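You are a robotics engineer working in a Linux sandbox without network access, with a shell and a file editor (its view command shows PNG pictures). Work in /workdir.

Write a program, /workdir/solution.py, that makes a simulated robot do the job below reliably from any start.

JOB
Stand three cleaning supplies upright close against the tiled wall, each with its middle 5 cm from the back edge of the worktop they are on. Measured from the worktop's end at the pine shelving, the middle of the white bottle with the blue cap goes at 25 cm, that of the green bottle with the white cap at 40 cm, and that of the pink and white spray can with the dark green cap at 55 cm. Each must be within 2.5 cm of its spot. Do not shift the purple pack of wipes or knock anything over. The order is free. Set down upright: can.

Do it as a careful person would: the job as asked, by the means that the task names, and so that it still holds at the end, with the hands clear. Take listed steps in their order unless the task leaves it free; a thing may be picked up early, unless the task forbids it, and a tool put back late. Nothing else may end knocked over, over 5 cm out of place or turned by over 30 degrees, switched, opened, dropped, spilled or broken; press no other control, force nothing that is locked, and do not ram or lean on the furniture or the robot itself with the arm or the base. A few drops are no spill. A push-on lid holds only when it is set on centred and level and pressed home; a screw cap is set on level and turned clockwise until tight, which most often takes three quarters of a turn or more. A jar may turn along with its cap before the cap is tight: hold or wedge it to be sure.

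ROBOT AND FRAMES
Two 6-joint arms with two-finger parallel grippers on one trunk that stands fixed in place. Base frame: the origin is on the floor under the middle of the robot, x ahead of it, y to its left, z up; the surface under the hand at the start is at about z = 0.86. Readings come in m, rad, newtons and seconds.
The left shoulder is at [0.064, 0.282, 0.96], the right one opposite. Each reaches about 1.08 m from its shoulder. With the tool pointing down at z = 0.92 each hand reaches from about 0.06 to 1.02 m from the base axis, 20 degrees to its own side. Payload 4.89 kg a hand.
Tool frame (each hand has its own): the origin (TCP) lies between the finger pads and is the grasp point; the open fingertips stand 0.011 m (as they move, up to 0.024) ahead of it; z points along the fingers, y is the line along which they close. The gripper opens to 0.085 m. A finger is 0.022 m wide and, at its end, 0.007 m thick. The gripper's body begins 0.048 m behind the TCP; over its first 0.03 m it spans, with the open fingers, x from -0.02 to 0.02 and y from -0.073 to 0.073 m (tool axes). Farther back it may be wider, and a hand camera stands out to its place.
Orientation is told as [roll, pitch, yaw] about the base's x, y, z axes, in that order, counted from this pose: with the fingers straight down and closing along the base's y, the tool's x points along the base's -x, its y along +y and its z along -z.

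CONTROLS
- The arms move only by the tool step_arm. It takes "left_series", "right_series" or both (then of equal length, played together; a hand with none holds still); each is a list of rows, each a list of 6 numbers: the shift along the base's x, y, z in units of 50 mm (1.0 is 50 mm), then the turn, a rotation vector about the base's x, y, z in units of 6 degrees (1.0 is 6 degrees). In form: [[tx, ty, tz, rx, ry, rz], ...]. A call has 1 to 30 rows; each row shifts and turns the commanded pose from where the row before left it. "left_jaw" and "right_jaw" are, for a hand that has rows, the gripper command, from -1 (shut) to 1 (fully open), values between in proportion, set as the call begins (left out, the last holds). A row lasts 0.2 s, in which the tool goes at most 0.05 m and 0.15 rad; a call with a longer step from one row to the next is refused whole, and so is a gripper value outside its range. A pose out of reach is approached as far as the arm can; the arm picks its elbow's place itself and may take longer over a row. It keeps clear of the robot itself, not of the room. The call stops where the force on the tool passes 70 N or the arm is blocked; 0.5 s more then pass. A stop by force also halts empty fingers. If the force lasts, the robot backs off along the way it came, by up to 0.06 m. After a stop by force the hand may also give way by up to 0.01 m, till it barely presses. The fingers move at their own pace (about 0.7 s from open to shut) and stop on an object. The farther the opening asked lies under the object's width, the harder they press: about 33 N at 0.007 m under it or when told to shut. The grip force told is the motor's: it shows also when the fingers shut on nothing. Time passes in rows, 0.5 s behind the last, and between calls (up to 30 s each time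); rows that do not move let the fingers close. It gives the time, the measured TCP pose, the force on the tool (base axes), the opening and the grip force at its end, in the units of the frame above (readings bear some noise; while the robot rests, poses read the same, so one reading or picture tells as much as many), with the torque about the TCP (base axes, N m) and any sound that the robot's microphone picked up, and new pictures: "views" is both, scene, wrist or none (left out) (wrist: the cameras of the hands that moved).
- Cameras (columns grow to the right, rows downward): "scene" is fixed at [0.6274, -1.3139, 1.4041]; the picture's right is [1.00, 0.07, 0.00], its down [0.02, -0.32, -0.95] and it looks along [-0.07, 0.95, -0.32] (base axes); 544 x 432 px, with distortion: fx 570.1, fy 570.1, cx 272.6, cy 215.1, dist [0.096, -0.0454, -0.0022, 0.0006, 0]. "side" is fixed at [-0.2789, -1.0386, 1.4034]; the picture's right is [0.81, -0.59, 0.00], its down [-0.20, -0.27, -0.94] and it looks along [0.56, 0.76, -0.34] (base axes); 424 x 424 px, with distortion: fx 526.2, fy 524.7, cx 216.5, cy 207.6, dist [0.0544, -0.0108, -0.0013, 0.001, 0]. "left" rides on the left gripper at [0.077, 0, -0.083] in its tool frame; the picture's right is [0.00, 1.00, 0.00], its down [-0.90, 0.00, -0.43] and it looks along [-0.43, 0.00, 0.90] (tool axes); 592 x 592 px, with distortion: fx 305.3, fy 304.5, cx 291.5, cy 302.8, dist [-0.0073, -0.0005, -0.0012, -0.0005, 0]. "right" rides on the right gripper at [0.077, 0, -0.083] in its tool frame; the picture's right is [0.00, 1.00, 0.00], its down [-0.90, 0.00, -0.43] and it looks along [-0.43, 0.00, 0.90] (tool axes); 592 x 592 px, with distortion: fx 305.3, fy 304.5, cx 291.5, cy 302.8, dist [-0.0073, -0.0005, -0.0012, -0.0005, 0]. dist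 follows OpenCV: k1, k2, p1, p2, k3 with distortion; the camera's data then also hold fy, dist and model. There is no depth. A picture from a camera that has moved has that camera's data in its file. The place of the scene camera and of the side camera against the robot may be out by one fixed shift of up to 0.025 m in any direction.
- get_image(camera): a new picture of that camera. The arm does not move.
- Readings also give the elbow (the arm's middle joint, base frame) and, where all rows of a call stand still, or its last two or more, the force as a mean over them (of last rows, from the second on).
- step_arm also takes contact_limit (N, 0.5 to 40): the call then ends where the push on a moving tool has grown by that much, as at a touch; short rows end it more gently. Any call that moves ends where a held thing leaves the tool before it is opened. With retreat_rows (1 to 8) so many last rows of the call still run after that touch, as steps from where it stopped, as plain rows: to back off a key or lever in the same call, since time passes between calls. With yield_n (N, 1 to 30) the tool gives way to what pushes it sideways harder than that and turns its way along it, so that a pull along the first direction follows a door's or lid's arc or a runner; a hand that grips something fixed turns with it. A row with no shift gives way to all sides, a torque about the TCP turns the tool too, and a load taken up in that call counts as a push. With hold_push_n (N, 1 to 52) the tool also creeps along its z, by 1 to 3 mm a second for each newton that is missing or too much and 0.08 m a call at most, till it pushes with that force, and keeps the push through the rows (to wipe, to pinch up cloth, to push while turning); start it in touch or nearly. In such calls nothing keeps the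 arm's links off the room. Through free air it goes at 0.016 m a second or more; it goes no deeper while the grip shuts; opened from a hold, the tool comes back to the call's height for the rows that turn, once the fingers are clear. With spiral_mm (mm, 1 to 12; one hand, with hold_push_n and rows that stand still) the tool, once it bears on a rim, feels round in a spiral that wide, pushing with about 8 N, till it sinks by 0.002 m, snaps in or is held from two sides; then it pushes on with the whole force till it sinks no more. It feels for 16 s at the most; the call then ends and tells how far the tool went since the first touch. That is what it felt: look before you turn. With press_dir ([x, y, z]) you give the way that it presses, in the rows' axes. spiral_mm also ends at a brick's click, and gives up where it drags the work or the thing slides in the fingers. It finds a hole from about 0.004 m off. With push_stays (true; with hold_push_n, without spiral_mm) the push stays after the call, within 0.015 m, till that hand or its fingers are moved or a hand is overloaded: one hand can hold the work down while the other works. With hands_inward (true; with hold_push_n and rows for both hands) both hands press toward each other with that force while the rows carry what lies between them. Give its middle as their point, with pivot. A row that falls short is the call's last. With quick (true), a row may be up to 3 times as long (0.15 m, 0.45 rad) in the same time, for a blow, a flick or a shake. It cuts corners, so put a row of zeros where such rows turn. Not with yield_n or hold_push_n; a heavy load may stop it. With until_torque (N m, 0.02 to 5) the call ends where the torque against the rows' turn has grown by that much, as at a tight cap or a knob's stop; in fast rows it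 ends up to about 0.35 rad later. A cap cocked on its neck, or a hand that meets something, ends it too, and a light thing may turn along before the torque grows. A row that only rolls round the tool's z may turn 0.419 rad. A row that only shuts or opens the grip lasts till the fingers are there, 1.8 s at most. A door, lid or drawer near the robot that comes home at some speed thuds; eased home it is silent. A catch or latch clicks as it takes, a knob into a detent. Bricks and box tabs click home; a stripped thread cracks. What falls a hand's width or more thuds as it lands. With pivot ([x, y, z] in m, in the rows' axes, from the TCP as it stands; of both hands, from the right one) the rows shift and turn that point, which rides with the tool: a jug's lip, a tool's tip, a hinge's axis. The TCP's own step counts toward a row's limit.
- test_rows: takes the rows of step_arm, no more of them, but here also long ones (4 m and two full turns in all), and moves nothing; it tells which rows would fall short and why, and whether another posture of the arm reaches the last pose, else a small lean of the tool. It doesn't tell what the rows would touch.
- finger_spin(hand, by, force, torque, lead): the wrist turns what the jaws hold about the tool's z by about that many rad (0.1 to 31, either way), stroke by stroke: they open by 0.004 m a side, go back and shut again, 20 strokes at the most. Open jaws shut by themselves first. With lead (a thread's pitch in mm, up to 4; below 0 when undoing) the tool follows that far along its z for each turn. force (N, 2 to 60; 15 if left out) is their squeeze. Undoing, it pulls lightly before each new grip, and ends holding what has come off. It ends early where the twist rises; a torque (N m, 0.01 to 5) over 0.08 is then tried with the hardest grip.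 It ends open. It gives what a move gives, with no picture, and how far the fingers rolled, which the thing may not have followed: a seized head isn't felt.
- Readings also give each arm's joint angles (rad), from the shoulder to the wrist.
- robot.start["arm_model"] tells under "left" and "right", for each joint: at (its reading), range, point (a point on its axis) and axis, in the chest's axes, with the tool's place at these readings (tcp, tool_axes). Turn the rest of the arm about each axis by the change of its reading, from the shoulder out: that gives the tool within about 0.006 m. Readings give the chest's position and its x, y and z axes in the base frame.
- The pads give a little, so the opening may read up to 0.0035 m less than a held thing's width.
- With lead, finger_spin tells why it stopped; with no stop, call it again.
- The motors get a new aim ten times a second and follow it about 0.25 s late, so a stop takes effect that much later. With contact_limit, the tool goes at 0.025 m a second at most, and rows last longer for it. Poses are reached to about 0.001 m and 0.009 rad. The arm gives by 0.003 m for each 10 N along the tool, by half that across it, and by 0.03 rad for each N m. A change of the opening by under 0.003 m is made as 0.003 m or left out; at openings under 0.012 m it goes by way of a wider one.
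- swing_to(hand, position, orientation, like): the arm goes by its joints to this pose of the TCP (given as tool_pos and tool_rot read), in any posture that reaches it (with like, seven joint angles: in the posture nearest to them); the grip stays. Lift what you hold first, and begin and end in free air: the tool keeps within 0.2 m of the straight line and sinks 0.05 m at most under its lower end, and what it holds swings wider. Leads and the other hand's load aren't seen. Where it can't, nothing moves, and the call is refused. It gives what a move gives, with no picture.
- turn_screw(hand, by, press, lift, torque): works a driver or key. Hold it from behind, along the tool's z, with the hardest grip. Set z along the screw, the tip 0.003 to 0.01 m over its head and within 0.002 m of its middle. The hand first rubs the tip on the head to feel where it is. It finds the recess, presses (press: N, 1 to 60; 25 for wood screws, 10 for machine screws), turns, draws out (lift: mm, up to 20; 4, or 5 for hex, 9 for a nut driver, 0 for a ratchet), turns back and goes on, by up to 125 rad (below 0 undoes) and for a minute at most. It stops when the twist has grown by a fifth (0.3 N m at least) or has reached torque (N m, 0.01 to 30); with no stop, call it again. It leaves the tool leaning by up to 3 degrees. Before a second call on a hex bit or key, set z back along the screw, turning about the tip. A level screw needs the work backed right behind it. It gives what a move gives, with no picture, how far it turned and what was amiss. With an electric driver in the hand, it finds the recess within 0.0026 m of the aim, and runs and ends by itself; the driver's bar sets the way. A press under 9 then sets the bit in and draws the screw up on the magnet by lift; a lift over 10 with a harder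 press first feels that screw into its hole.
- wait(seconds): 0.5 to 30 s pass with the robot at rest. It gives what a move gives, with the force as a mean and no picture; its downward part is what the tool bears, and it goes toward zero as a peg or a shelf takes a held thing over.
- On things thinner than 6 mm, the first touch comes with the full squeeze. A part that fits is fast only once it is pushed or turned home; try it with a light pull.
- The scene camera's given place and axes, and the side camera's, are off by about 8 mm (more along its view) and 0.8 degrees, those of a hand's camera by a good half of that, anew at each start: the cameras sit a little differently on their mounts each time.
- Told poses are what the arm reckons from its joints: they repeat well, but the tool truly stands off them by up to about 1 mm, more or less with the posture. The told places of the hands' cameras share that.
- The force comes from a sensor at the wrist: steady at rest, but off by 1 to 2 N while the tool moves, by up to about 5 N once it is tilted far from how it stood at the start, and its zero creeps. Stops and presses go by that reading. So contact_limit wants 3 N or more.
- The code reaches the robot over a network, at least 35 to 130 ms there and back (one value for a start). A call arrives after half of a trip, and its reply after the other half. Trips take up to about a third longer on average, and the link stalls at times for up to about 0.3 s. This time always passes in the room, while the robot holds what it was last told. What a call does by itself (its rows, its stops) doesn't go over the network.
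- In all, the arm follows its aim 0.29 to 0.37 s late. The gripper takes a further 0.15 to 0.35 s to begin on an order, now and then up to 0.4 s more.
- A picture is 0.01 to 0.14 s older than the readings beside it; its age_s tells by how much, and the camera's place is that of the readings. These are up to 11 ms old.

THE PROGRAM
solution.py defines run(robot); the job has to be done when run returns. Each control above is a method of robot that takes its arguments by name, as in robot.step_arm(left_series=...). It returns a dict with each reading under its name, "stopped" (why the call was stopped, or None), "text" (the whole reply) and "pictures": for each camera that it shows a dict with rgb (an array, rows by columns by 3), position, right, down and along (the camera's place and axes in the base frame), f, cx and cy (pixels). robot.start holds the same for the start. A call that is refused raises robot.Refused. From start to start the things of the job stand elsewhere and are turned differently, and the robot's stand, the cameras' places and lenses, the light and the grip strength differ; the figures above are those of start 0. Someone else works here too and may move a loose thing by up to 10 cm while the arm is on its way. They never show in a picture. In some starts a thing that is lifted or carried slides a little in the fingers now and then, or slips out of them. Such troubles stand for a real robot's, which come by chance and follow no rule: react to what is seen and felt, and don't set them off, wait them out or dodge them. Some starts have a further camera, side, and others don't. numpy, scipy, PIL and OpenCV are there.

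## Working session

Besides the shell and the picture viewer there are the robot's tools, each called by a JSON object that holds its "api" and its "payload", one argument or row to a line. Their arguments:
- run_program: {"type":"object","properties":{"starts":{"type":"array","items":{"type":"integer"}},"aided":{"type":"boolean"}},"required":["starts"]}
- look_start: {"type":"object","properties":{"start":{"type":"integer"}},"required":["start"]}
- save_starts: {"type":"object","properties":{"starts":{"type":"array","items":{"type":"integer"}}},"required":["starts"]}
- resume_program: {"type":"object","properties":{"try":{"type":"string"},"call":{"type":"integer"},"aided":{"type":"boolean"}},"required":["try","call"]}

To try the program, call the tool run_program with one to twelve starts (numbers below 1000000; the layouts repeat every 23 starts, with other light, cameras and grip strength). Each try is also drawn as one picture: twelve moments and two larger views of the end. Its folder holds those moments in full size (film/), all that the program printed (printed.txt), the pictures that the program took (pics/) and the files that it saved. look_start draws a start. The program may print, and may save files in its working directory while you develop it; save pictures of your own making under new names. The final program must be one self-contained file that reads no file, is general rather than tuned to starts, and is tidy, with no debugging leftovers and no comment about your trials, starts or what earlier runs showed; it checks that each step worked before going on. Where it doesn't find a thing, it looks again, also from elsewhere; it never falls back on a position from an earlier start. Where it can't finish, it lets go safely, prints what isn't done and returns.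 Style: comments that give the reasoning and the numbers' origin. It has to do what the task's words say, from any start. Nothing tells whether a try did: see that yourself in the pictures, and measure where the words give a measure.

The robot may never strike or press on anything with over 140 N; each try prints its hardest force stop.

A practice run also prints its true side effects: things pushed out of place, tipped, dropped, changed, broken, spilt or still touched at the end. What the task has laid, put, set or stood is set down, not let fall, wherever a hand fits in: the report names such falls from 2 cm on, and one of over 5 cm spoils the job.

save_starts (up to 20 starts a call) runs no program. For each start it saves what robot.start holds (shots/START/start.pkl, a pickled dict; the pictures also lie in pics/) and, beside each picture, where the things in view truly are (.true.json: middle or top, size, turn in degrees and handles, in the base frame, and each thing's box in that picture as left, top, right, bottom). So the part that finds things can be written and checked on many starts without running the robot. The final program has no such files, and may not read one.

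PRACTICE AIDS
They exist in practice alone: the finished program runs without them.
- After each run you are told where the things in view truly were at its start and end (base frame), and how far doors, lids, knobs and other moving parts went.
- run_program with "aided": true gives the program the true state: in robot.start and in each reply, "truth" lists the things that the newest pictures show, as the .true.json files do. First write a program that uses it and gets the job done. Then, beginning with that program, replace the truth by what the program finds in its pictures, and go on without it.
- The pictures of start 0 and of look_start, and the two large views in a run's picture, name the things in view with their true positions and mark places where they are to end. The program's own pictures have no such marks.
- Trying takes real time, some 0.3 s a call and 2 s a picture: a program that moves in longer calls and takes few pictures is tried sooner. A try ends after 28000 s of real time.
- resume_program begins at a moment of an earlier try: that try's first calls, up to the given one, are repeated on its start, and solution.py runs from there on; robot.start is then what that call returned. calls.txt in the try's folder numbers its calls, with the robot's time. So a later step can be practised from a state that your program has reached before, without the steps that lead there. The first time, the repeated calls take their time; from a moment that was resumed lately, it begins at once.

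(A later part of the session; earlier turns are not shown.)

```bash
cd /workdir && cat src/a_head.py src/d_body.py
```

```text
"""Stand three cleaning supplies in a row against the tiled wall.

The hand cameras find the worktop's back edge and end, and the supplies by fitting their outlines.
Each supply is gripped by its body with the tool tilted forward (pointing straight down, the arms
don't reach the wall), carried along a path that was checked against a model of the room, lowered
until it touches, let go and measured again. A flip lid that has popped open is pressed shut.

Units are metres and radians. A tool pose is (x, y, z, tilt, yaw): the fingers point `tilt` away
from straight down toward the heading `yaw`, and always close along a level line.
"""
import itertools
from contextlib import suppress
from dataclasses import dataclass, replace
from functools import cache, partial

import cv2
import numpy as np
from scipy.optimize import minimize
from scipy.spatial.distance import cdist
from scipy.spatial.transform import Rotation

UP = np.array([0.0, 0.0, 1.0])
DEG = np.pi / 180
HANDS = ("left", "right")

# From the job and the robot's description.
WORKTOP_Z = 0.86
SPOT_DEPTH = 0.05
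FULL_OPENING = 0.085

# The furniture's sizes, measured in hand-camera pictures. They hang on the worktop's corner at the
# wall and the shelving, which is looked for anew each time.
WORKTOP_DEPTH = 0.80
WORKTOP_LENGTH = 1.30
SHELVING_DEPTH = 0.497
PLATE_Z = 0.797  # the plate that the arms stand on, just in front of the worktop


class Trouble(Exception):
    """A step did not work out; the job looks again and goes on from what it then sees."""


def wrap(angle):
    return (angle + np.pi) % (2 * np.pi) - np.pi


def heading(yaw):
    return np.array([np.cos(yaw), np.sin(yaw), 0.0])


def shifted(pose, shift):
    return pose + np.r_[shift, 0, 0]


def tool_axes(pose):
    """The tool's x, y and z as the columns of a matrix, for one pose or an array of them."""
    tilt, yaw = pose[..., 3], pose[..., 4]
    st, ct, sy, cy = np.sin(tilt), np.cos(tilt), np.sin(yaw), np.cos(yaw)
    rows = [[-ct * cy, -sy, st * cy], [-ct * sy, cy, st * sy], [-st, 0 * st, -ct]]
    return np.stack([np.stack(row, -1) for row in rows], -2)


# ---------------------------------------------------------------------------------------------
# The supplies and the room
# ---------------------------------------------------------------------------------------------

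FINE_CIRCLE = np.array([(np.cos(a), np.sin(a), 1) for a in np.arange(0, 360, 5) * DEG])
CIRCLE = FINE_CIRCLE[::3]


@dataclass(frozen=True, eq=False)
class Supply:
    """A supply's spot and shape. A ring is (height, half of the wide side, half of the thin side),
    read off close-up pictures."""
    name: str
    spot: float  # its middle's distance from the worktop's end
    body: tuple  # rings
    cap: tuple  # rings
    colours: tuple  # all but white, which each of them has
    cap_colour: str
    telltale: tuple  # the colour that gives it away, and the height of that colour's middle
    grips: tuple  # (height, tilt in degrees) that keep the gripper's body clear of it, best first
    most_skew: int = 0  # degrees of the fingers to its faces: flat ones turn square, oval ones stay askew

    @property
    def height(self):
        return self.cap[-1][0]

    def half_widths(self, height):
        rings = np.array(self.body + self.cap)
        return tuple(np.interp(height, rings[:, 0], rings[:, k]) for k in (1, 2))

    @property
    def is_round(self):
        return self.body[0][1] == self.body[0][2]


WHITE = Supply(
    "white bottle", 0.25,
    body=((0, .039, .022), (.148, .040, .023), (.172, .029, .020), (.189, .019, .019)),
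    cap=((.189, .019, .019), (.215, .019, .019)),
    colours=("blue",), cap_colour="blue", telltale=("blue", .203),
    grips=((.12, 55), (.13, 46), (.135, 63), (.143, 37)), most_skew=20)
GREEN = Supply(
    "green bottle", 0.40,
    body=((0, .0345, .0215), (.030, .0355, .0225), (.062, .033, .021), (.100, .0365, .023),
          (.125, .0365, .023), (.145, .0315, .021), (.196, .013, .013)),
    cap=((.196, .015, .015), (.212, .015, .015), (.213, .0085, .0085), (.226, .0085, .0085)),
    colours=("green",), cap_colour="white", telltale=("green", .11),
    grips=((.105, 50), (.11, 56), (.117, 43), (.13, 36)), most_skew=10)
CAN = Supply(
    "spray can", 0.55,
    body=((0, .028, .028), (.164, .028, .028)),
    cap=((.164, .0275, .0275), (.210, .0265, .0265), (.216, .020, .020)),
    colours=("pink", "teal"), cap_colour="teal", telltale=("teal", .19),
    grips=((.135, 56), (.135, 63), (.138, 49)))
SUPPLIES = (WHITE, GREEN, CAN)
LID = ((.204, .019, .019), (.215, .019, .019))  # rings of the flip lid, the top of the white bottle's cap


@dataclass(frozen=True, eq=False)
class Placement:
    """Where a supply is: its foot's middle, and its wide side, thin side and axis as columns."""
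    supply: Supply
    foot: np.ndarray
    axes: np.ndarray

    @classmethod
    def standing(cls, supply, x, y, yaw, level=WORKTOP_Z):
        axes = np.column_stack([heading(yaw), heading(yaw + np.pi / 2), UP])
        return cls(supply, np.array([x, y, level]), axes)

    @classmethod
    def lying(cls, supply, x, y, yaw, level=WORKTOP_Z, on_edge=False):
        """On its flat side or its narrow edge, with its middle over (x, y) and its cap toward `yaw`."""
        middle = np.array([x, y, level + max(ring[1 if on_edge else 2] for ring in supply.body)])
        across = heading(yaw + np.pi / 2)
        axes = np.column_stack([*((UP, -across) if on_edge else (across, UP)), heading(yaw)])
        return cls(supply, middle - heading(yaw) * supply.height / 2, axes)

    @property
    def upright(self):
        return self.axes[2, 2] > 0.9

    @property
    def on_edge(self):
        return abs(self.axes[2, 0]) > 0.5

    @property
    def middle(self):
        return self.at(self.supply.height / 2)

    @property
    def lowest(self):
        return self.surface(self.supply.body + self.supply.cap)[:, 2].min()

    @property
    def yaw(self):
        way = self.axes[:, 0 if self.upright else 2]
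        return np.arctan2(way[1], way[0])

    def at(self, height):
        return self.foot + height * self.axes[:, 2]

    def put(self, point, yaw, upright):
        """The supply elsewhere on the worktop: upright, or lying on the side that it lies on now."""
        kind = self.standing if upright else partial(self.lying, on_edge=self.on_edge)
        return kind(self.supply, point[0], point[1], yaw)

    def turned(self, turn, pivot):
        """The placement turned about a point by a rotation vector."""
        matrix = Rotation.from_rotvec(turn).as_matrix()
        return Placement(self.supply, pivot + matrix @ (self.foot - pivot), matrix @ self.axes)

    def with_lid(self, angle):
        """The white bottle turned as its lid is when that stands open by `angle`. The hinge is at the
        lid's rim, on the one thin side or the other as the angle's sign tells."""
        height, _, radius = LID[0]
        return self.turned(angle * self.axes[:, 0], self.at(height) - np.sign(angle) * radius * self.axes[:, 1])

    def distance(self, other):
        """How far the foot or the top is from the other placement's, whichever is farther."""
        return max(np.linalg.norm(self.at(h) - other.at(h)) for h in (0, self.supply.height))

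    def surface(self, rings, circle=CIRCLE):
        """Points round each of the rings."""
        oval = np.sign(circle) * abs(circle) ** 0.7  # the bottles are boxier than an ellipse
        local = np.array([(oval if wide > thin else circle) * (wide, thin, height)
                          for height, wide, thin in rings])
        return self.foot + local.reshape(-1, 3) @ self.axes.T

    def spheres(self):
        """Two rows of spheres (x, y, z, radius) that fill the shape, for clearance checks."""
        heights = np.linspace(0.02, self.supply.height - 0.012, 9)
        wide, thin = self.supply.half_widths(heights)
        rows = [np.column_stack([side * (wide - thin), 0 * wide, heights]) for side in (-1, 1)]
        return np.column_stack([self.foot + np.vstack(rows) @ self.axes.T, np.tile(thin, 2)])


@dataclass(frozen=True, eq=False)
class Grasp:
    """How a supply sits in the hand: the TCP is `height` over its foot and `back` short of its
    axis, and the tool is tilted by `tilt` when the supply is upright."""
    supply: Supply
    height: float
    back: float
    tilt: float
    across_wide: bool = False

    @property
    def width(self):
        return 2 * self.supply.half_widths(self.height)[0 if self.across_wide else 1]

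    @property
    def firm(self):
        """Held by its narrow edges, a bottle twists out of the fingers as soon as it slides."""
        return self.supply.is_round or not self.across_wide

    def in_tool(self):
        axis = -np.array([np.sin(self.tilt), 0, np.cos(self.tilt)])
        away = np.array([-np.cos(self.tilt), 0, np.sin(self.tilt)])
        wide = np.cross(axis, away) if self.across_wide else away
        axes = np.column_stack([wide, np.cross(axis, wide), axis])
        return Placement(self.supply, self.back * away - self.height * axis, axes)

    def held_at(self, pose):
        """Where the supply is when the tool has that pose."""
        inside, axes = self.in_tool(), tool_axes(pose)
        return Placement(self.supply, pose[:3] + axes @ inside.foot, axes @ inside.axes)

    def pose(self, placement, yaw):
        """The tool's pose, with that yaw, that holds the supply at a placement."""
        axis = placement.axes[:, 2]
        pose = np.array([0, 0, 0, self.tilt - np.arctan2(axis @ heading(yaw), axis[2]), yaw])
        return shifted(pose, placement.foot - tool_axes(pose) @ self.in_tool().foot)


@dataclass(frozen=True)
class Room:
    """The worktop's corner at the wall and the shelving, and the heading that faces the wall."""
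    x: float
    y: float
    yaw: float

    def local(self, points):
        """Points as (distance from the back edge, distance from the end, height over the top)."""
        offset = points - np.array([self.x, self.y, WORKTOP_Z])
        return offset @ self._axes()

    def point(self, depth, along, height=0.0):
        local = np.stack(np.broadcast_arrays(depth, along, height), -1)
        return np.array([self.x, self.y, WORKTOP_Z]) + local @ self._axes().T

    def _axes(self):
        return np.column_stack([-heading(self.yaw), heading(self.yaw - np.pi / 2), UP])

    def bears(self, placement):
        """Whether there is something under a supply's middle at its level."""
        depth, along, height = self.local(placement.middle)
        if height > 0:
            return 0.01 < depth < WORKTOP_DEPTH and 0 < along < WORKTOP_LENGTH
        return depth > WORKTOP_DEPTH and (abs(placement.middle[:2]) < (0.2, 0.45)).all()

    def drop(self, placement):
        """How far a supply's lowest point is over the worktop, or over the plate in front of it."""
        return placement.lowest - (WORKTOP_Z if self.local(placement.middle)[0] < WORKTOP_DEPTH else PLATE_Z)

    def off_spot(self, placement):
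        """How far a supply is from standing on its spot."""
        if not placement.upright:
            return np.inf
        return np.linalg.norm(placement.foot - self.point(SPOT_DEPTH, placement.supply.spot))


# ---------------------------------------------------------------------------------------------
# Moving the hands
# ---------------------------------------------------------------------------------------------

ROW_TIME = 0.2
ROW_UNITS = np.array([0.05] * 3 + [6 * DEG] * 3)
MOST_ROWS = 30
STILL = [[0.0] * 6]
TOOL_DOWN = np.diag([-1.0, 1.0, -1.0])  # the pose that the robot's angles are counted from


class Body:
    """The robot's controls in terms of tool poses, with the newest readings."""

    def __init__(self, robot):
        self.robot = robot
        self.reading = robot.start
        # The yaw is carried along because a reading can't tell +180 from -180 degrees.
        self.yaws = dict.fromkeys(HANDS, 0.0)
        self.clicks = 0  # how many the microphone has picked up

    def axes(self, hand):
        return Rotation.from_euler("xyz", self.reading[f"{hand}_tool_rot"]).as_matrix() @ TOOL_DOWN

    def pose(self, hand):
        axes = self.axes(hand)
        yaw = self.yaws[hand] + wrap(np.arctan2(-axes[0, 1], axes[1, 1]) - self.yaws[hand])
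        return np.r_[self.reading[f"{hand}_tool_pos"], np.arctan2(-axes[2, 0], -axes[2, 2]), yaw]

    def poses(self):
        return {hand: self.pose(hand) for hand in HANDS}

    def opening(self, hand):
        return self.reading[f"{hand}_gripper_width"]

    def step(self, **arguments):
        """One call of step_arm; returns why it was stopped or refused, or None."""
        try:
            self.reading = self.robot.step_arm(**arguments)
        except self.robot.Refused as refusal:
            return str(refusal)
        self.clicks += "click" in self.reading["text"]
        return self.reading["stopped"]

    def rows(self, hand, poses):
        """Rows that lead from the hand's measured pose through the given ones."""
        points = np.vstack([self.pose(hand)[:3], poses[:, :3]])
        turns = Rotation.from_matrix(np.concatenate([self.axes(hand)[None], tool_axes(poses)]))
        steps = np.hstack([np.diff(points, axis=0), (turns[1:] * turns[:-1].inv()).as_rotvec()])
        return (steps / ROW_UNITS).tolist()

    def follow(self, paths, speed=0.2, **options):
        """Moves each hand along its waypoints; returns why a call was stopped, or None."""
        legs = {hand: timed([self.pose(hand), *path], speed) for hand, path in paths.items()}
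        count = max(map(len, legs.values()))
        for poses in legs.values():
            poses += poses[-1:] * (count - len(poses))
        for chunk in np.array_split(np.arange(count), -(-count // (MOST_ROWS - 1))):
            parts = {hand: np.array(poses)[chunk] for hand, poses in legs.items()}
            rows = {f"{hand}_series": self.rows(hand, part) + STILL for hand, part in parts.items()}
            stopped = self.step(**rows, **options)
            for hand, part in parts.items():
                nearest = np.linalg.norm(part[:, :3] - self.pose(hand)[:3], axis=1).argmin()
                self.yaws[hand] = part[nearest if stopped else -1, 4]
                if not stopped and np.linalg.norm(self.pose(hand)[:3] - part[-1, :3]) > 0.01:
                    stopped = f"the {hand} hand fell short"
            if stopped:
                return stopped
        return None

    def move(self, hand, path, speed=0.2, **options):
        stopped = self.follow({hand: path}, speed, **options)
        if stopped:
            raise Trouble(f"the {hand} arm was stopped: {stopped}")

    def lower(self, hand, distance, force=4):
        """Sinks by at most `distance`; returns whether it ended on a touch of that force. Rows of
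        1.5 mm keep what the arm's lag adds to it to a few newtons."""
        depths = np.arange(0.0015, distance, 0.0015)
        poses = np.array([shifted(self.pose(hand), -depth * UP) for depth in depths])
        return any(self.step(**{f"{hand}_series": self.rows(hand, part)}, contact_limit=force)
                   for part in np.array_split(poses, -(-len(poses) // MOST_ROWS)))

    def set_jaws(self, hand, opening):
        """Opens or shuts the fingers; 1.2 s cover their delay and their travel."""
        command = float(np.clip(2 * opening / FULL_OPENING - 1, -1, 1))
        self.step(**{f"{hand}_series": STILL * 6, f"{hand}_jaw": command})

    def picture(self, camera):
        return self.robot.get_image(camera=camera)["pictures"][camera]

    def view(self, hand):
        return View.of(self.picture(hand), self.opening(hand))


def timed(path, speed):
    """One pose a row along the waypoints, each leg eased in and out so that a load isn't jerked."""
    poses = []
    for a, b in zip(path, path[1:]):
        length = max(np.linalg.norm(b[:3] - a[:3]), 0.36 * np.linalg.norm(b[3:] - a[3:]))
        if length > 5e-4 or (b is path[-1] and not poses):
            count = int(np.ceil(length / (speed * ROW_TIME))) + 2
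            shares = np.minimum(1.0, np.minimum(np.arange(1, count + 1), np.arange(count, 0, -1)) / 3)
            shares = np.cumsum(shares) / shares.sum()
            poses += [a + share * (b - a) for share in shares]
    return poses
```

```bash
cd /workdir && cat src/e_job.py
```

```text
# ---------------------------------------------------------------------------------------------
# The job
# ---------------------------------------------------------------------------------------------

def stations(left, right):
    """Poses for both hands, each given as (x, y, z, tilt in degrees)."""
    return {hand: np.array([*pose[:3], pose[3] * DEG, 0]) for hand, pose in zip(HANDS, (left, right))}


# Close to the robot and half a metre over the worktop, so they are free wherever the room stands.
PARKED = stations((0.27, 0.33, 1.42, 0), (0.27, -0.33, 1.42, 0))
IN_FRONT = stations((0.36, 0.20, 1.37, 0), (0.36, -0.25, 1.37, 0))
LOOKING_UP = stations((0.40, 0.15, 1.42, 25), (0.40, -0.25, 1.42, 25))
LOOKING_BACK = stations((0.30, 0.15, 1.35, -30), (0.30, -0.25, 1.35, -35))

SURE = 0.15  # likeness: less than a half-hidden supply has, more than a patch that is only of its colour
ON_SPOT = 0.016  # the 0.025 allowed, less the error of the measuring
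AIM_DEPTH = SPOT_DEPTH + 0.004  # leaves a bottle's 0.04 half width some more room to the tiles
NUDGE = 0.012  # a supply that shows farther than this from where it was found has been moved
SLOW, LOADED = 0.12, 0.16  # speeds: of the hand around a supply, and with one in its fingers
MOST_TRIES = 16  # for each supply; approaches that are broken off count too
MOST_CARRIES = 8
MOST_LID_TRIES = 3
MOST_WAYS_MADE = 3


class Job:
    """Looks, moves one supply, and looks again, until all of them stand on their spots."""

    def __init__(self, robot):
        self.body = Body(robot)
        self.arms = {hand: Arm(robot.start, hand) for hand in HANDS}
        self.mounts, self.room, self.views, self.placements = {}, None, [], {}
        self.tries, self.missed_picks, self.close_views = dict.fromkeys(SUPPLIES, 0), [], []
        self.fallen = set()  # supplies that have slipped out and not been set down since
        self.ways_made = 0
        self.lid_tries, self.lid_unlatched = 0, False  # a lid that rests on its catch looks shut

    def planner(self):
        return Planner(self.arms, self.room, self.body.poses(), self.placements, self.missed_picks)

    def look(self, hand):
        return self.body.view(hand).remounted(*self.mounts[hand])

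    def go(self, hand, pose):
        route = self.planner().route(hand, self.body.pose(hand), pose)
        if route is None:
            raise Trouble(f"the {hand} arm has no clear way")
        self.body.move(hand, route[1:])

    def visit(self, poses):
        """Brings the empty hands to their poses, and returns those that got there."""
        arrived = []
        for hand, pose in poses.items():
            with suppress(Trouble):
                self.go(hand, pose)
                arrived.append(hand)
        return arrived

    def over_worktop(self, left=0.23, right=0.62):
        """Stations that look down on the back of the worktop, that far from its end."""
        return stations(*((*self.room.point(0.42, along, 0.40), 22) for along in (left, right)))

    # -- Looking ------------------------------------------------------------------------------

    def take_bearings(self):
        """Finds the cameras' mounts and the room: roughly from afar, then from over the worktop."""
        shots = {hand: [] for hand in HANDS}

        def measure(hands):
            for hand in hands:
                tool = self.body.pose(hand)[:3], self.body.axes(hand)
                shots[hand].append((self.body.view(hand), tool))
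                self.mounts[hand] = find_mount(*zip(*shots[hand]))
            views = [view.remounted(*self.mounts[hand]) for hand in HANDS for view, _ in shots[hand]]
            self.room = find_room(views) or self.room

        self.body.follow({hand: [shifted(pose, 0.09 * UP)] for hand, pose in self.body.poses().items()})
        for poses in (IN_FRONT, LOOKING_UP, PARKED):
            self.body.follow({hand: [pose] for hand, pose in poses.items()})
            measure(HANDS)
            if self.room:
                return measure(self.visit(self.over_worktop()))
        raise Trouble("the worktop's back edge and end were not found")

    def survey(self):
        """Finds the supplies afresh from two stations a hand, and from more while one is missing.
        Close looks that have set an earlier finding right count too."""
        self.views = self.close_views[-2:]
        tour = [self.over_worktop(), IN_FRONT, PARKED, LOOKING_BACK, self.over_worktop(0.4, 0.75)]
        for count, poses in enumerate(tour, 1):
            self.views += [self.look(hand) for hand in self.visit(poses)]
            if count >= 2:
                matches = [find(self.views, supply, self.room) for supply in SUPPLIES]
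                self.placements = {placement.supply: placement for placement, score in matches if score > SURE}
                if len(self.placements) == len(SUPPLIES):
                    break
        self.visit(PARKED)

    # -- Deciding -----------------------------------------------------------------------------

    def is_done(self, placement):
        """A supply that has merely fallen onto its spot is still to be set down there."""
        return self.room.off_spot(placement) <= ON_SPOT and placement.supply not in self.fallen

    def spots(self, placement):
        supply = placement.supply
        return [Placement.standing(supply, *self.room.point(AIM_DEPTH, supply.spot)[:2], self.room.yaw)]

    def is_free(self, goal, leaving, margin=0.04):
        """The usual margin is the room that the open fingers need."""
        return self.room.bears(goal) and is_bare(self.views, goal, leaving, margin)

    def stopovers(self, placement, upright=True):
        """Placements for a supply on bare bits of the worktop's front, where the arms are freest."""
        alongs = sorted(np.arange(0.2, 0.9, 0.075), key=lambda along: abs(self.room.point(0, along)[1]))
        for turn, along in itertools.product([0] if upright else [90, -90, 45, -45], alongs):
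            stopover = placement.put(self.room.point(0.64, along), self.room.yaw + turn * DEG, upright)
            if self.is_free(stopover, placement):
                yield stopover

    def surroundings(self, placement, upright=True, turns=(0, 45, -45, 90, -90), margin=0.04):
        """Placements close to a supply, the closest first, with bare worktop all the way there."""
        shifts = [0] + [length * heading(placement.yaw + way * DEG)
                        for length in (0.05, 0.10, 0.15) for way in range(0, 360, 45)]
        yaw = self.room.yaw if upright else placement.yaw
        for shift, turn in itertools.product(shifts, turns):
            way = [placement.put(placement.middle + share * shift, yaw + share * turn * DEG, upright)
                   for share in (0.5, 1)]
            if all(self.is_free(step, placement, margin) for step in way):
                yield way[-1]

    def outlets(self, placement):
        """Placements that bring a lying supply nearer to the front of the clearing's middle, where the arms
        have the most room for it, the nearest first."""
        away = lambda goal: np.linalg.norm((self.room.local(goal.middle)[:2] - (0.24, GREEN.spot)) * (1, 0.5))
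        goals = self.surroundings(placement, upright=False, turns=[0], margin=0.005)
        return sorted((goal for goal in goals if away(goal) < away(placement) - 0.02), key=away)

    def begin(self, recipe, placement, planner):
        """The transfer that begins the best of the first few ways to follow a recipe, or None."""
        (goals, means), *rest = recipe
        found = []
        for transfer in filter(None, (planner.transfer(placement, goal, means) for goal in goals(placement))):
            later = Planner(self.arms, self.room, PARKED, self.placements | {placement.supply: transfer.goal})
            if not rest:
                return transfer
            if onward := self.begin(rest, transfer.goal, later):
                found.append(replace(transfer, merit=transfer.merit + onward.merit))
            if len(found) == 8:
                break
        return best_of(found)

    def next_transfer(self):
        """Lying supplies go first, since the hand needs the most room for them. A recipe is a list of
        steps, each (where to, by what means). Those go first that lift a supply only in a firm grip."""
        firmly, anyhow = (self.spots, Planner.carry_firmly), (self.spots, Planner.carry)
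        stand, stand_in_front = (self.surroundings, Planner.shuffle), (self.stopovers, Planner.carry)
        turn = partial(self.surroundings, upright=False), Planner.shuffle
        drag = partial(self.surroundings, upright=False, turns=[0]), Planner.drag
        lay_in_front = partial(self.stopovers, upright=False), Planner.carry
        for_lying = ([firmly], [stand, firmly], [stand], [turn, stand], [drag, stand], [(self.outlets, Planner.rake)],
                     [anyhow], [stand_in_front], [lay_in_front, stand], [drag, turn])
        for_upright = [firmly], [stand, firmly], [anyhow], [stand_in_front, anyhow]
        planner = self.planner()
        for upright, recipes in ((False, for_lying), (True, for_upright)):
            waiting = [placement for supply, placement in self.placements.items() if self.tries[supply] < MOST_TRIES
                       and placement.upright == upright and not self.is_done(placement)]
            for recipe in recipes:
                if transfer := best_of(self.begin(recipe, placement, planner) for placement in waiting):
                    return transfer
        return self.make_way(planner)

    def make_way(self, planner):
        """A transfer that takes a standing supply away from beside one that lies out of reach, or None."""
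        lying = [placement for placement in self.placements.values() if not placement.upright]
        gap = lambda placement: min((sphere_gap(placement.spheres(), p.spheres()) for p in lying), default=FAR)
        for placement in sorted(self.placements.values(), key=gap):
            if placement.upright and gap(placement) < 0.1 and self.ways_made < MOST_WAYS_MADE:
                if transfer := self.begin([(self.stopovers, Planner.carry)], placement, planner):
                    self.ways_made += 1
                    return transfer
        return None

    # -- Handling -----------------------------------------------------------------------------

    def reach_for(self, transfer):
        """Puts the open fingers around the supply, aiming anew from a picture before each leg."""
        hand, supply, height = transfer.hand, transfer.grasp.supply, transfer.grasp.height
        found, views = self.placements[supply], list(self.views)
        self.go(hand, transfer.entry[0])
        if transfer.opening < FULL_OPENING:
            self.body.set_jaws(hand, transfer.opening)
        # Only wide open across a bottle's thin side do the fingers have the room to take it askew.
        roomy = found.upright and transfer.opening - transfer.grasp.width > 0.03
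        most_turn = (0.8 * supply.most_skew if roomy else 8) * DEG
        # One picture tells less well where a lying supply is, and a finger that meets it does no harm.
        most_shift = NUDGE if found.upright else 2 * NUDGE
        for waypoint in transfer.entry[1:]:
            views.append(view := self.look(hand))
            now = refit([view], found, freedoms=2)
            seen = self.placements[supply] = refit(views, self.placements[supply], reaches=(0.005, 0.002))
            moved = found.distance(now) > most_shift or likeness([view], now) < SURE / 2
            if moved or abs(wrap(seen.yaw - found.yaw)) > most_turn:
                self.close_views.append(view)
                raise Trouble("it is not where it was" if moved else "it is turned otherwise than it seemed")
            self.close_views = []
            aim = shifted(waypoint, seen.at(height) - found.at(height))
            self.body.move(hand, [aim], SLOW, contact_limit=6)

    def grip(self, hand, grasp):
        """Shuts the fingers. Their opening tells whether they hold the supply, and by which side."""
        self.body.set_jaws(hand, 0)
        misfit = lambda grasp: abs(self.body.opening(hand) - grasp.width)
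        grasp = min(grasp, replace(grasp, across_wide=not grasp.across_wide), key=misfit)
        if misfit(grasp) > 0.012:  # what a bottle adds when it is held askew
            raise Trouble(f"the fingers shut to {self.body.opening(hand) * 1000:.0f} mm")
        return GripWatch(self.look(hand), self.body.pose(hand), grasp)

    def holds(self, hand):
        return self.body.opening(hand) > 0.012  # the green cap's tip, less what the pads give

    def has_slid(self, hand, watch):
        if not self.holds(hand):
            raise Trouble("it slipped out of the fingers")
        return watch.has_slid(self.look(hand), self.body.pose(hand))

    def carry(self, hand, watch, path):
        """Follows a path, with a look at the load after each leg and at least every 0.25 m. Returns
        True once the load rests at the path's end, False as soon as the path needs planning anew."""
        *flight, hover, place = path
        goal = watch.grasp.held_at(place)
        legs = [(pose, {}) for pose in sample_path(flight, step=0.25)] + [(hover, {"contact_limit": 5})]
        for pose, options in legs:
            if path_length([self.body.pose(hand), pose]) < 0.005:
                continue
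            stopped = self.body.follow({hand: [pose]}, LOADED, **options)
            if stopped:
                self.body.set_jaws(hand, 0)  # empty fingers need a moment to show it
            if self.has_slid(hand, watch) or stopped:
                return False
        touched = self.body.lower(hand, HOVER + 0.015)
        self.has_slid(hand, watch)
        # A touch at another height than the worktop's is on something else, or with the load askew.
        return touched and watch.grasp.held_at(self.body.pose(hand)).distance(goal) < 0.015

    def set_down(self, hand, watch, goals):
        """Brings the load to the first of the goals that it can reach as it now sits in the hand. If it
        reaches none, or has slid down onto the worktop, it is put down where it is, for a new grip."""
        for _ in range(MOST_CARRIES):
            planner, grasp = self.planner(), watch.grasp
            ways = (planner.carry(hand, grasp, self.body.pose(hand), goal) for goal in goals)
            way = next(filter(None, ways), None)
            if way and self.carry(hand, watch, way[1]):
                return
            held = watch.grasp.held_at(self.body.pose(hand))
            steady = not 7 * DEG < np.arccos(np.clip(held.axes[2, 2], -1, 1)) < 70 * DEG  # it stands or lies
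            if way is None or steady and self.room.drop(held) < HOVER / 2:
                break
            if watch.grasp is grasp:  # it hasn't slid, so something is in the way; the other goals showed bare
                goals = [goal for goal in goals if self.room.off_spot(goal) > ON_SPOT]
        self.body.lower(hand, max(self.room.drop(held), 0) + 0.015)

    def perform(self, transfer):
        """Moves one supply. However that goes, the hand ends empty and parked."""
        hand, supply, opening = transfer.hand, transfer.grasp.supply, transfer.opening
        self.tries[supply] += 1
        watch = None
        try:
            self.reach_for(transfer)
            origin = self.placements.pop(supply)  # from here on, only a new survey tells where it is
            watch = self.grip(hand, transfer.grasp)
            if transfer.dragged:  # the heaviest of them weighs 7.6 N, and takes less than that to slide
                end = shifted(self.body.pose(hand), transfer.goal.foot - origin.foot)
                self.body.move(hand, [end], SLOW, contact_limit=12)
            else:
                self.set_down(hand, watch, [transfer.goal, *self.stopovers(origin), origin])
                self.fallen.discard(supply)
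                opening = FULL_OPENING
        except Trouble as trouble:
            print(f"The {supply.name} needs another try: {trouble}.")
            if watch is None:
                self.missed_picks.append(transfer.entry[-1])
            else:
                self.fallen.add(supply)
        if self.holds(hand):
            self.body.set_jaws(hand, opening)
        _, path = self.planner().way_out(hand, self.body.pose(hand), supply, self.body.opening(hand))
        self.body.follow({hand: path[1:]}, SLOW)
        self.visit({hand: PARKED[hand]})
        if self.body.opening(hand) < FULL_OPENING - 0.002:
            self.body.set_jaws(hand, FULL_OPENING)

    def stroke(self, hand, found, over, top, end):
        """From the pose over a lying supply, aims anew from a picture and slides it as from `top` to `end`."""
        view = self.look(hand)
        if found.distance(refit([view], found, freedoms=2)) > 2 * NUDGE:
            self.close_views.append(view)
            raise Trouble("it is not where it was")
        aim = refit([*self.views, view], found, reaches=(0.005, 0.002)).middle - found.middle
        self.close_views = []
        self.body.set_jaws(hand, 0)
        self.body.move(hand, [shifted(top, aim + 0.02 * UP)], SLOW, contact_limit=4)
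        if not self.body.lower(hand, 0.034):  # they are behind its top, and push it
            return self.body.move(hand, [self.body.pose(hand) + end - top], SLOW, contact_limit=12)
        # Under 12 N the rubber fingertips hold a supply that takes 3 N to slide.
        start = self.body.pose(hand)
        for pose in sample_path([start, start + end - top], step=0.04)[1:]:
            self.body.move(hand, [pose], 0.05, hold_push_n=12, press_dir=[0, 0, -1])

    def rake(self, stroke):
        """Slides one supply. However that goes, the hand ends open and parked."""
        hand, supply = stroke.hand, stroke.goal.supply
        over, top, end, up = stroke.path
        self.tries[supply] += 1
        if self.visit({hand: over}):
            try:
                self.stroke(hand, self.placements[supply], over, top, end)
            except Trouble as trouble:
                print(f"The {supply.name} needs another try: {trouble}.")
            pose = self.body.pose(hand)
            self.body.follow({hand: [min(over, up, key=lambda high: np.linalg.norm(high - pose))]}, SLOW)
            self.body.set_jaws(hand, FULL_OPENING)
        self.visit(PARKED)

    def seen_lid(self):
        """How far the standing white bottle's lid shows open. It can pop when the bottle slips."""
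        bottle = self.placements.get(WHITE)
        return lid_angle(self.views, bottle) if bottle and bottle.upright else 0

    def press_lid(self, hand, over):
        """From the pose over the white bottle, aims anew from a picture and presses the lid till it clicks."""
        found, view = self.placements[WHITE], self.look(hand)
        if found.distance(refit([view], found, freedoms=2)) > NUDGE:
            raise Trouble("the bottle is not where it was")
        bottle = refit([*self.views, view], found, reaches=(0.005, 0.002))
        angle = lid_angle([view], bottle)
        if angle == 0:
            return
        if abs(angle) > 102 * DEG:  # it would overhang the fingertips' way down
            raise Trouble("it stands too far open")
        self.lid_unlatched, clicks = True, self.body.clicks
        _, start, *arc = lid_path(bottle, angle, *over[3:])
        self.body.set_jaws(hand, 0)
        self.body.move(hand, [np.r_[start[:2], over[2:]], start], SLOW, contact_limit=4)
        self.body.follow({hand: arc}, 0.01, contact_limit=4)
        # A touch first, then harder up to the 40 N that a lid may take. The arm gives by up to 1 mm a newton.
        for force in (4, 20, 30, 40):
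            if not self.body.lower(hand, min(0.012 + 0.001 * force, 0.045), force):
                raise Trouble("the fingertips missed it")
            if self.body.clicks > clicks:
                self.lid_unlatched = False
                return
        raise Trouble("it did not click")

    def shut_lid(self):
        """However that goes, the hand takes a close look for the next survey, and ends open and parked."""
        self.lid_tries += 1
        hand, over = self.planner().lid_stand(self.placements[WHITE], self.seen_lid())
        if hand and self.visit({hand: over}):
            try:
                self.press_lid(hand, over)
            except Trouble as trouble:
                print(f"The white bottle's lid is not shut yet: {trouble}.")
            self.body.follow({hand: [np.r_[self.body.pose(hand)[:2], over[2:]], over]}, SLOW)
            self.body.set_jaws(hand, FULL_OPENING)
            self.close_views = [self.look(hand)]
        self.visit(PARKED)

    def advance(self):
        """Does the next thing that is left to do; returns False when there is none that can be done."""
        if transfer := self.next_transfer():
            (self.rake if isinstance(transfer, Stroke) else self.perform)(transfer)
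        elif self.seen_lid() and self.lid_tries < MOST_LID_TRIES:
            self.shut_lid()
        else:
            return False
        return True

    def report(self):
        for supply in SUPPLIES:
            placement = self.placements.get(supply)
            if placement is None:
                print(f"Not done: the {supply.name} was not found.")
            elif not placement.upright:
                print(f"Not done: the {supply.name} lies on its side.")
            else:
                verdict = "Done" if self.is_done(placement) else "Not done"
                print(f"{verdict}: the {supply.name} stands {self.room.off_spot(placement) * 1000:.0f} mm "
                      f"from its spot{', where it fell' if supply in self.fallen else ''}.")
        if self.seen_lid() or self.lid_unlatched:
            print("Not done: the white bottle's lid is not shut.")


def run(robot):
    job = Job(robot)
    try:
        job.take_bearings()
        job.survey()
        while job.advance():
            job.survey()
    except Trouble as trouble:
        print(f"Stopped: {trouble}.")
    job.report()
```

```bash
cd /workdir && sed -n 1,270p src/c_plan.py
```

```text
# ---------------------------------------------------------------------------------------------
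# The arms' geometry and the choice of grasps and paths
# ---------------------------------------------------------------------------------------------

class Arm:
    """Closed-form inverse kinematics in the elbow-up posture, and the arm's bulk as spheres.
    The right arm is the left one's mirror image."""

    SHOULDER, UPPER_ARM, FOREARM = 5, 10, 22  # how many of the spheres reach to the end of each

    def __init__(self, start, hand):
        model = start["arm_model"][hand]
        self.hand = hand
        self.mirror = np.array([1.0, 1.0 if hand == "left" else -1.0, 1.0])
        joints = [0, 1, 3, 4, 5, 6]  # the third reading belongs to no joint
        base, shoulder, elbow, wrist, knee, flange = np.array(model["point"])[joints]
        _, sideways, _, _, link, _ = np.array(model["axis"])[joints]
        hub = knee + ((flange - knee) @ link) * link  # where the last two axes cross
        across = lambda v: np.linalg.norm(v - (v @ sideways) * sideways)
        self.base = (base + start["chest position"]) * self.mirror
        self.upper, self.fore = across(elbow - shoulder), across(wrist - elbow)
        self.link = across(hub - wrist)
        self.offset = abs((hub - base) @ sideways)
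        self.upper_offset = abs((shoulder - base) @ sideways)
        self.tool = np.linalg.norm(model["tcp"] - hub)
        self.limits = np.array(model["range"])[joints]

    def solve(self, poses):
        """For each pose: the joint angles, the room to the arm's limits as a length, and the
        spheres of the links from the shoulder out."""
        axes = tool_axes(poses)
        tool_x, tool_z = axes[..., 0] * self.mirror, axes[..., 2] * self.mirror
        tcp = poses[:, :3] * self.mirror
        dot = lambda a, b: (a * b).sum(-1)
        hub = tcp - self.tool * tool_z
        out = hub - self.base
        radius = np.hypot(out[:, 0], out[:, 1])
        pan = np.arctan2(out[:, 1], out[:, 0]) + np.arcsin(np.minimum(self.offset / radius, 1))
        ahead = np.column_stack([np.cos(pan), np.sin(pan), 0 * pan])
        side = np.cross(UP, ahead)
        link = np.cross(tool_z, side)
        link /= np.linalg.norm(link, axis=1, keepdims=True) + 1e-9
        wrist = hub + self.offset * side - self.link * link
        far, high = dot(wrist - self.base, ahead), wrist[:, 2] - self.base[2]
        span = np.hypot(far, high)
        bend = np.arccos(np.clip((span ** 2 - self.upper ** 2 - self.fore ** 2)
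                                 / (2 * self.upper * self.fore), -1, 1))
        lean = np.arctan2(far, high) - np.arctan2(self.fore * np.sin(bend),
                                                  self.upper + self.fore * np.cos(bend))
        pitch = lean + bend - np.arctan2(-link[:, 2], dot(link, ahead))
        swing = np.arccos(np.clip(-dot(tool_z, side), -1, 1))
        roll = np.arctan2(dot(np.cross(link, tool_x), tool_z), -dot(link, tool_x))
        angles = np.column_stack([-pan, lean, bend, pitch, swing, roll])

        # Keep off the stretched elbow, the base's axis, the wrist's singular pose and the joints'
        # ends; 1 rad counts as 0.1 m.
        to_ends = np.minimum(angles - self.limits[:, 0], self.limits[:, 1] - angles).min(axis=1)
        room = np.min([self.upper + self.fore - span - 0.005, radius - self.offset - 0.03,
                       0.1 * (np.sin(swing) - 0.3), 0.1 * (to_ends - 0.15)], axis=0)

        base = np.broadcast_to(self.base, hub.shape)
        elbow = base + self.upper * (np.sin(lean)[:, None] * ahead + np.cos(lean)[:, None] * UP)
        inward = self.upper_offset * side
        # (from, to, radius as seen in the scene pictures, number of spheres)
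        capsules = [(base - 0.7 * inward, base - 1.16 * inward, 0.06, 2),
                    (base - inward, elbow - inward, 0.06, 8), (elbow - 0.6 * inward, elbow, 0.06, 2),
                    (elbow, wrist, 0.042, 10), (wrist + 0.015 * side, hub - self.link * link, 0.047, 5),
                    (hub - self.link * link, hub + 0.015 * link, 0.047, 4),
                    (hub - 0.015 * tool_z, tcp - 0.14 * tool_z, 0.045, 4)]
        centres = np.concatenate([np.linspace(a, b, n, axis=1) for a, b, _, n in capsules], axis=1)
        radii = np.repeat([c[2] for c in capsules], [c[3] for c in capsules])
        return angles, room, with_radii(centres * self.mirror, radii)


def with_radii(centres, radii):
    return np.concatenate([centres, np.broadcast_to(radii, centres.shape[:-1])[..., None]], -1)


def hand_spheres(opening):
    """The gripper and its camera in the tool's frame, from the sizes in the robot's description."""
    spheres = [(0, 0, -0.095, 0.04), (0.077, 0, -0.095, 0.032), (0.045, 0, -0.115, 0.03)]
    for side in (-1, 1):
        spheres += [(x, side * (opening / 2 + 0.003), z, 0.005)
                    for x in (-0.006, 0.006) for z in (0.014, -0.005)]
        spheres += [(0, side * (opening / 2 + 0.009), -0.026, 0.013),
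                    (0, side * (opening / 2 + 0.012), -0.045, 0.016),
                    (0, side * (opening / 4 + 0.031), -0.07, 0.021)]
    return np.array(spheres)


def carried(spheres, poses):
    """Spheres given in the tool's frame, at each of the poses."""
    centres = poses[:, None, :3] + np.einsum("nij,kj->nki", tool_axes(poses), spheres[:, :3])
    return with_radii(centres, spheres[:, 3])


def sphere_gap(a, b):
    a, b = a.reshape(-1, 4), b.reshape(-1, 4)
    return (cdist(a[:, :3], b[:, :3]) - a[:, 3:] - b[:, 3]).min() if len(b) else np.inf


def box_gap(spheres, low, high):
    beyond = np.maximum(np.array(low) - spheres[..., :3], spheres[..., :3] - np.array(high))
    distance = np.linalg.norm(np.maximum(beyond, 0), axis=-1) + np.minimum(beyond.max(axis=-1), 0)
    return (distance - spheres[..., 3]).min()


def sample_path(path, step=0.02):
    """Poses along straight legs between waypoints; a turn counts by its sweep at the wrist."""
    poses = [np.array(path[:1], float)]
    for a, b in zip(path, path[1:]):
        count = int(max(np.linalg.norm(b[:3] - a[:3]), 0.25 * np.linalg.norm(b[3:] - a[3:])) / step)
        poses.append(np.linspace(a, b, count + 2)[1:])
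    return np.vstack(poses)


@dataclass(frozen=True, eq=False)
class Transfer:
    """A planned move of one supply: the hand, its way in to the grasp, and how the supply ends."""
    hand: str
    grasp: Grasp
    opening: float
    entry: list
    goal: Placement
    merit: float
    dragged: bool


@dataclass(frozen=True, eq=False)
class Stroke:
    """A planned slide of a lying supply under a hand's shut fingertips, and how the supply ends."""
    hand: str
    path: list
    goal: Placement
    merit: float


def best_of(transfers):
    return max(filter(None, transfers), key=lambda transfer: transfer.merit, default=None)


# Heights over the worktop. Sponges, mugs and brushes, up to LOW_THINGS tall, may be anywhere. Glass
# jugs and jars hardly show in a picture, so the back of the worktop to both sides of the row of
# spots counts as filled up to TALL_THINGS.
LOW_THINGS = 0.10
TALL_THINGS = 0.23
CARRYING_HEIGHTS = (0.135, 0.265)  # of the load's foot: over the low things, over the other supplies
HOVER = 0.025  # of a supply's foot, where the feeling for the worktop begins
NEAR = 0.16  # a supply is shuffled this far at most, but over the clearing
# Between the tall things, the back of the worktop is bare. From that far off the wall, a load is kept
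# so low that it neither falls far nor onto the other supplies if it slips.
CLEARING, RUNWAY = 0.27, 0.19
AMPLE_GAP = 0.025  # more clearance than this is worth nothing more
LEAST_GAP = 0.003
FAR = 5.0
FINGERTIPS = np.array([0.009, 0, 0.022])  # the lowest edge of the shut fingers of a tilted tool, in its frame


class Planner:
    """Chooses grasps and paths by their clearance from the room, the supplies and the robot."""

    # The robot's camera mast, measured in the scene pictures.
    MAST = np.array([(-0.085, 0, z, 0.03) for z in np.arange(0.8, 1.45, 0.04)] + [(-0.06, 0, 1.52, 0.12)])
    SOLIDS = [((-FAR, -FAR, -FAR), (0, FAR, FAR)),  # wall
              ((-FAR, -FAR, -FAR), (SHELVING_DEPTH, 0, FAR)),  # shelving
              ((-FAR, -FAR, 0.08), (0.86, -0.09, 0.22)),  # the open door that juts out of it
              ((-FAR, -FAR, -FAR), (0.35, WHITE.spot - 0.115, TALL_THINGS - 0.04)),
              ((-FAR, CAN.spot + 0.15, -FAR), (0.35, FAR, TALL_THINGS))]
    # Where the tallest of the low things stand. Even a landing hand keeps its camera out of it.
    WASHING_UP = ((0.35, 0, -FAR), (0.50, FAR, LOW_THINGS))
    # The pack of wipes may lie anywhere along the front edge, and jut out over it. An arm that
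    # turns outward swings its shoulder forward at that height.
    WIPES = ((0, 0, -FAR), (WORKTOP_DEPTH + 0.02, FAR, 0.055))

    def __init__(self, arms, room, hand_poses, placements, missed_picks=()):
        self.arms, self.room, self.hand_poses, self.placements = arms, room, hand_poses, placements
        self.missed_picks = missed_picks

    def gap(self, hand, path, opening=FULL_OPENING, grasp=None, ignore=None, landing=False):
        """The least clearance along a path. `ignore` is the supply that the hand goes for; when
        `landing`, the hand and its load may come down among the low things."""
        arm, poses = self.arms[hand], sample_path(path)
        angles, room, links = arm.solve(poses)
        if room.min() < 0 or np.abs(np.diff(angles, axis=0)).max(initial=0) > 0.4:
            return min(room.min(), -0.001)
        gripper = carried(hand_spheres(opening), poses)
        load = carried(grasp.in_tool().spheres(), poses) if grasp else gripper[:, :0]
        everything = np.concatenate([links, gripper, load], axis=1)
        local = lambda spheres: with_radii(self.room.local(spheres[..., :3]), spheres[..., 3])

        other = HANDS[hand == "left"]
        other_pose = self.hand_poses[other][None]
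        robot = np.vstack([self.MAST, self.arms[other].solve(other_pose)[2][0],
                           carried(hand_spheres(FULL_OPENING), other_pose)[0]])
        supplies = np.vstack([np.zeros((0, 4))] + [
            p.spheres() for s, p in self.placements.items() if s is not ignore])
        stand = np.array([(*(arm.base * arm.mirror - UP * drop), 0.075) for drop in (0, 0.06, 0.12)])
        inner, outer = links[:, None, :Arm.UPPER_ARM], everything[:, Arm.FOREARM:, None]
        to_own_arm = (np.linalg.norm(outer[..., :3] - inner[..., :3], axis=-1) - outer[..., 3] - inner[..., 3]).min()
        robot_parts = everything[:, :everything.shape[1] - load.shape[1]]
        stooping = poses[:, 2].min() < WORKTOP_Z + 0.05  # for a supply that lies
        among_low = (links[:, :-2] if landing else everything)[:, Arm.SHOULDER:]
        # The robot holds its parts some 0.03 m apart by itself, so they get that much more.
        gaps = [room.min(), sphere_gap(everything, robot) - 0.03, to_own_arm - 0.02,
                sphere_gap(outer, stand) - 0.02, sphere_gap(everything, supplies),
                box_gap(local(among_low), (-FAR, 0, -FAR), (WORKTOP_DEPTH, FAR, LOW_THINGS)),
                box_gap(local(robot_parts), (-FAR, 0, -FAR), (WORKTOP_DEPTH, FAR, 0)) + 0.015 * landing,
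                box_gap(local(gripper[:, :3]), *self.WASHING_UP) + (0.04 if stooping else 0.01),
                box_gap(local(links[:, :Arm.SHOULDER]), *self.WIPES), box_gap(local(robot_parts), *self.SOLIDS[0])]
        gaps += [box_gap(local(robot_parts if landing else everything), *box) for box in self.SOLIDS[1:]]
        return min(AMPLE_GAP, *gaps)

    def best_path(self, hand, paths, **kwargs):
        """Of the paths, the one with the best balance of clearance and shortness, and its merit."""
        best = None, -np.inf
        for path in sorted(paths, key=path_length):
            cost = 0.01 * path_length(path)
            if AMPLE_GAP - cost <= best[1]:
                break
            gap = self.gap(hand, path, **kwargs)
            if gap >= LEAST_GAP and gap - cost > best[1]:
                best = path, gap - cost
        return best

    def escape(self, hand, start):
        """Small steps, each to the clearest neighbouring pose, that lead out of a tight place."""
        steps = np.vstack([np.eye(5), -np.eye(5)]) * (0.02, 0.02, 0.02, 5 * DEG, 5 * DEG)
        path = [start]
        while self.gap(hand, path[-1:]) < LEAST_GAP and len(path) < 20:
            path.append(max(path[-1] + steps, key=lambda pose: self.gap(hand, [pose])))
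        return path

    def route(self, hand, start, goal):
        """A path for the empty hand: straight, or over everything, or by way of the arm's front."""
        *escape, start = self.escape(hand, start)
        paths = [[start, goal]]
        for height in (0.33, 0.42):
            up, over = (np.r_[p[:2], max(p[2], WORKTOP_Z + height), p[3:]] for p in (start, goal))
            front = np.array([0.38, 0.2 * self.arms[hand].mirror[1], WORKTOP_Z + height, 10 * DEG, 0])
            for via in ([up], [over], [up, over], [front], [up, front], [front, over], [up, front, over]):
                paths.append([start, *via, goal])
        path, _ = self.best_path(hand, paths)
        return path and escape + path

    def leanings(self, hand, pose):
        """The pose as it is, and leaning more away from the shoulder, which gains reach higher up."""
        out = pose[:3] - self.arms[hand].base * self.arms[hand].mirror
        least = 20 * DEG * np.cos(pose[4] - np.arctan2(out[1], out[0]))
        return [pose] + [np.r_[pose[:3], least, pose[4]]] * int((least - pose[3]) * least > 0)

    def entries(self, hand, pick, upright):
        """Ways for the open hand to a pose around a supply, each from where its camera sees it."""
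        if not upright:
            over = np.r_[pick[:2], WORKTOP_Z + LOW_THINGS + 0.07, pick[3:]]
            return [[pose, shifted(pick, 0.05 * UP), pick] for pose in self.leanings(hand, over)]
        over = np.r_[pick[:2], WORKTOP_Z + TALL_THINGS + 0.045, pick[3:]]
        back = shifted(pick, -0.09 * heading(pick[4]) + 0.045 * UP)  # the fingertips are clear of it
        behind = np.r_[back[:2] - 0.06 * heading(pick[4])[:2], WORKTOP_Z + 0.30, back[3:]]
        return [[pose, (over + pick) / 2, pick] for pose in self.leanings(hand, over)] + [[behind, back, pick]]

    def way_out(self, hand, pose, supply, opening=FULL_OPENING):
        """The clearest way up from a pose at a supply, as (gap, path): an entry in reverse, always rising."""
        paths = [[np.r_[p[:2], max(p[2], pose[2] + 0.02 * count), p[3:]] for count, p in enumerate(entry[::-1])]
                 for entry in self.entries(hand, pose, upright=pose[2] > WORKTOP_Z + 0.07)]
        gaps = [self.gap(hand, path, opening, ignore=supply, landing=True) for path in paths]
        return max(gaps), paths[np.argmax(gaps)]

    @cache
```

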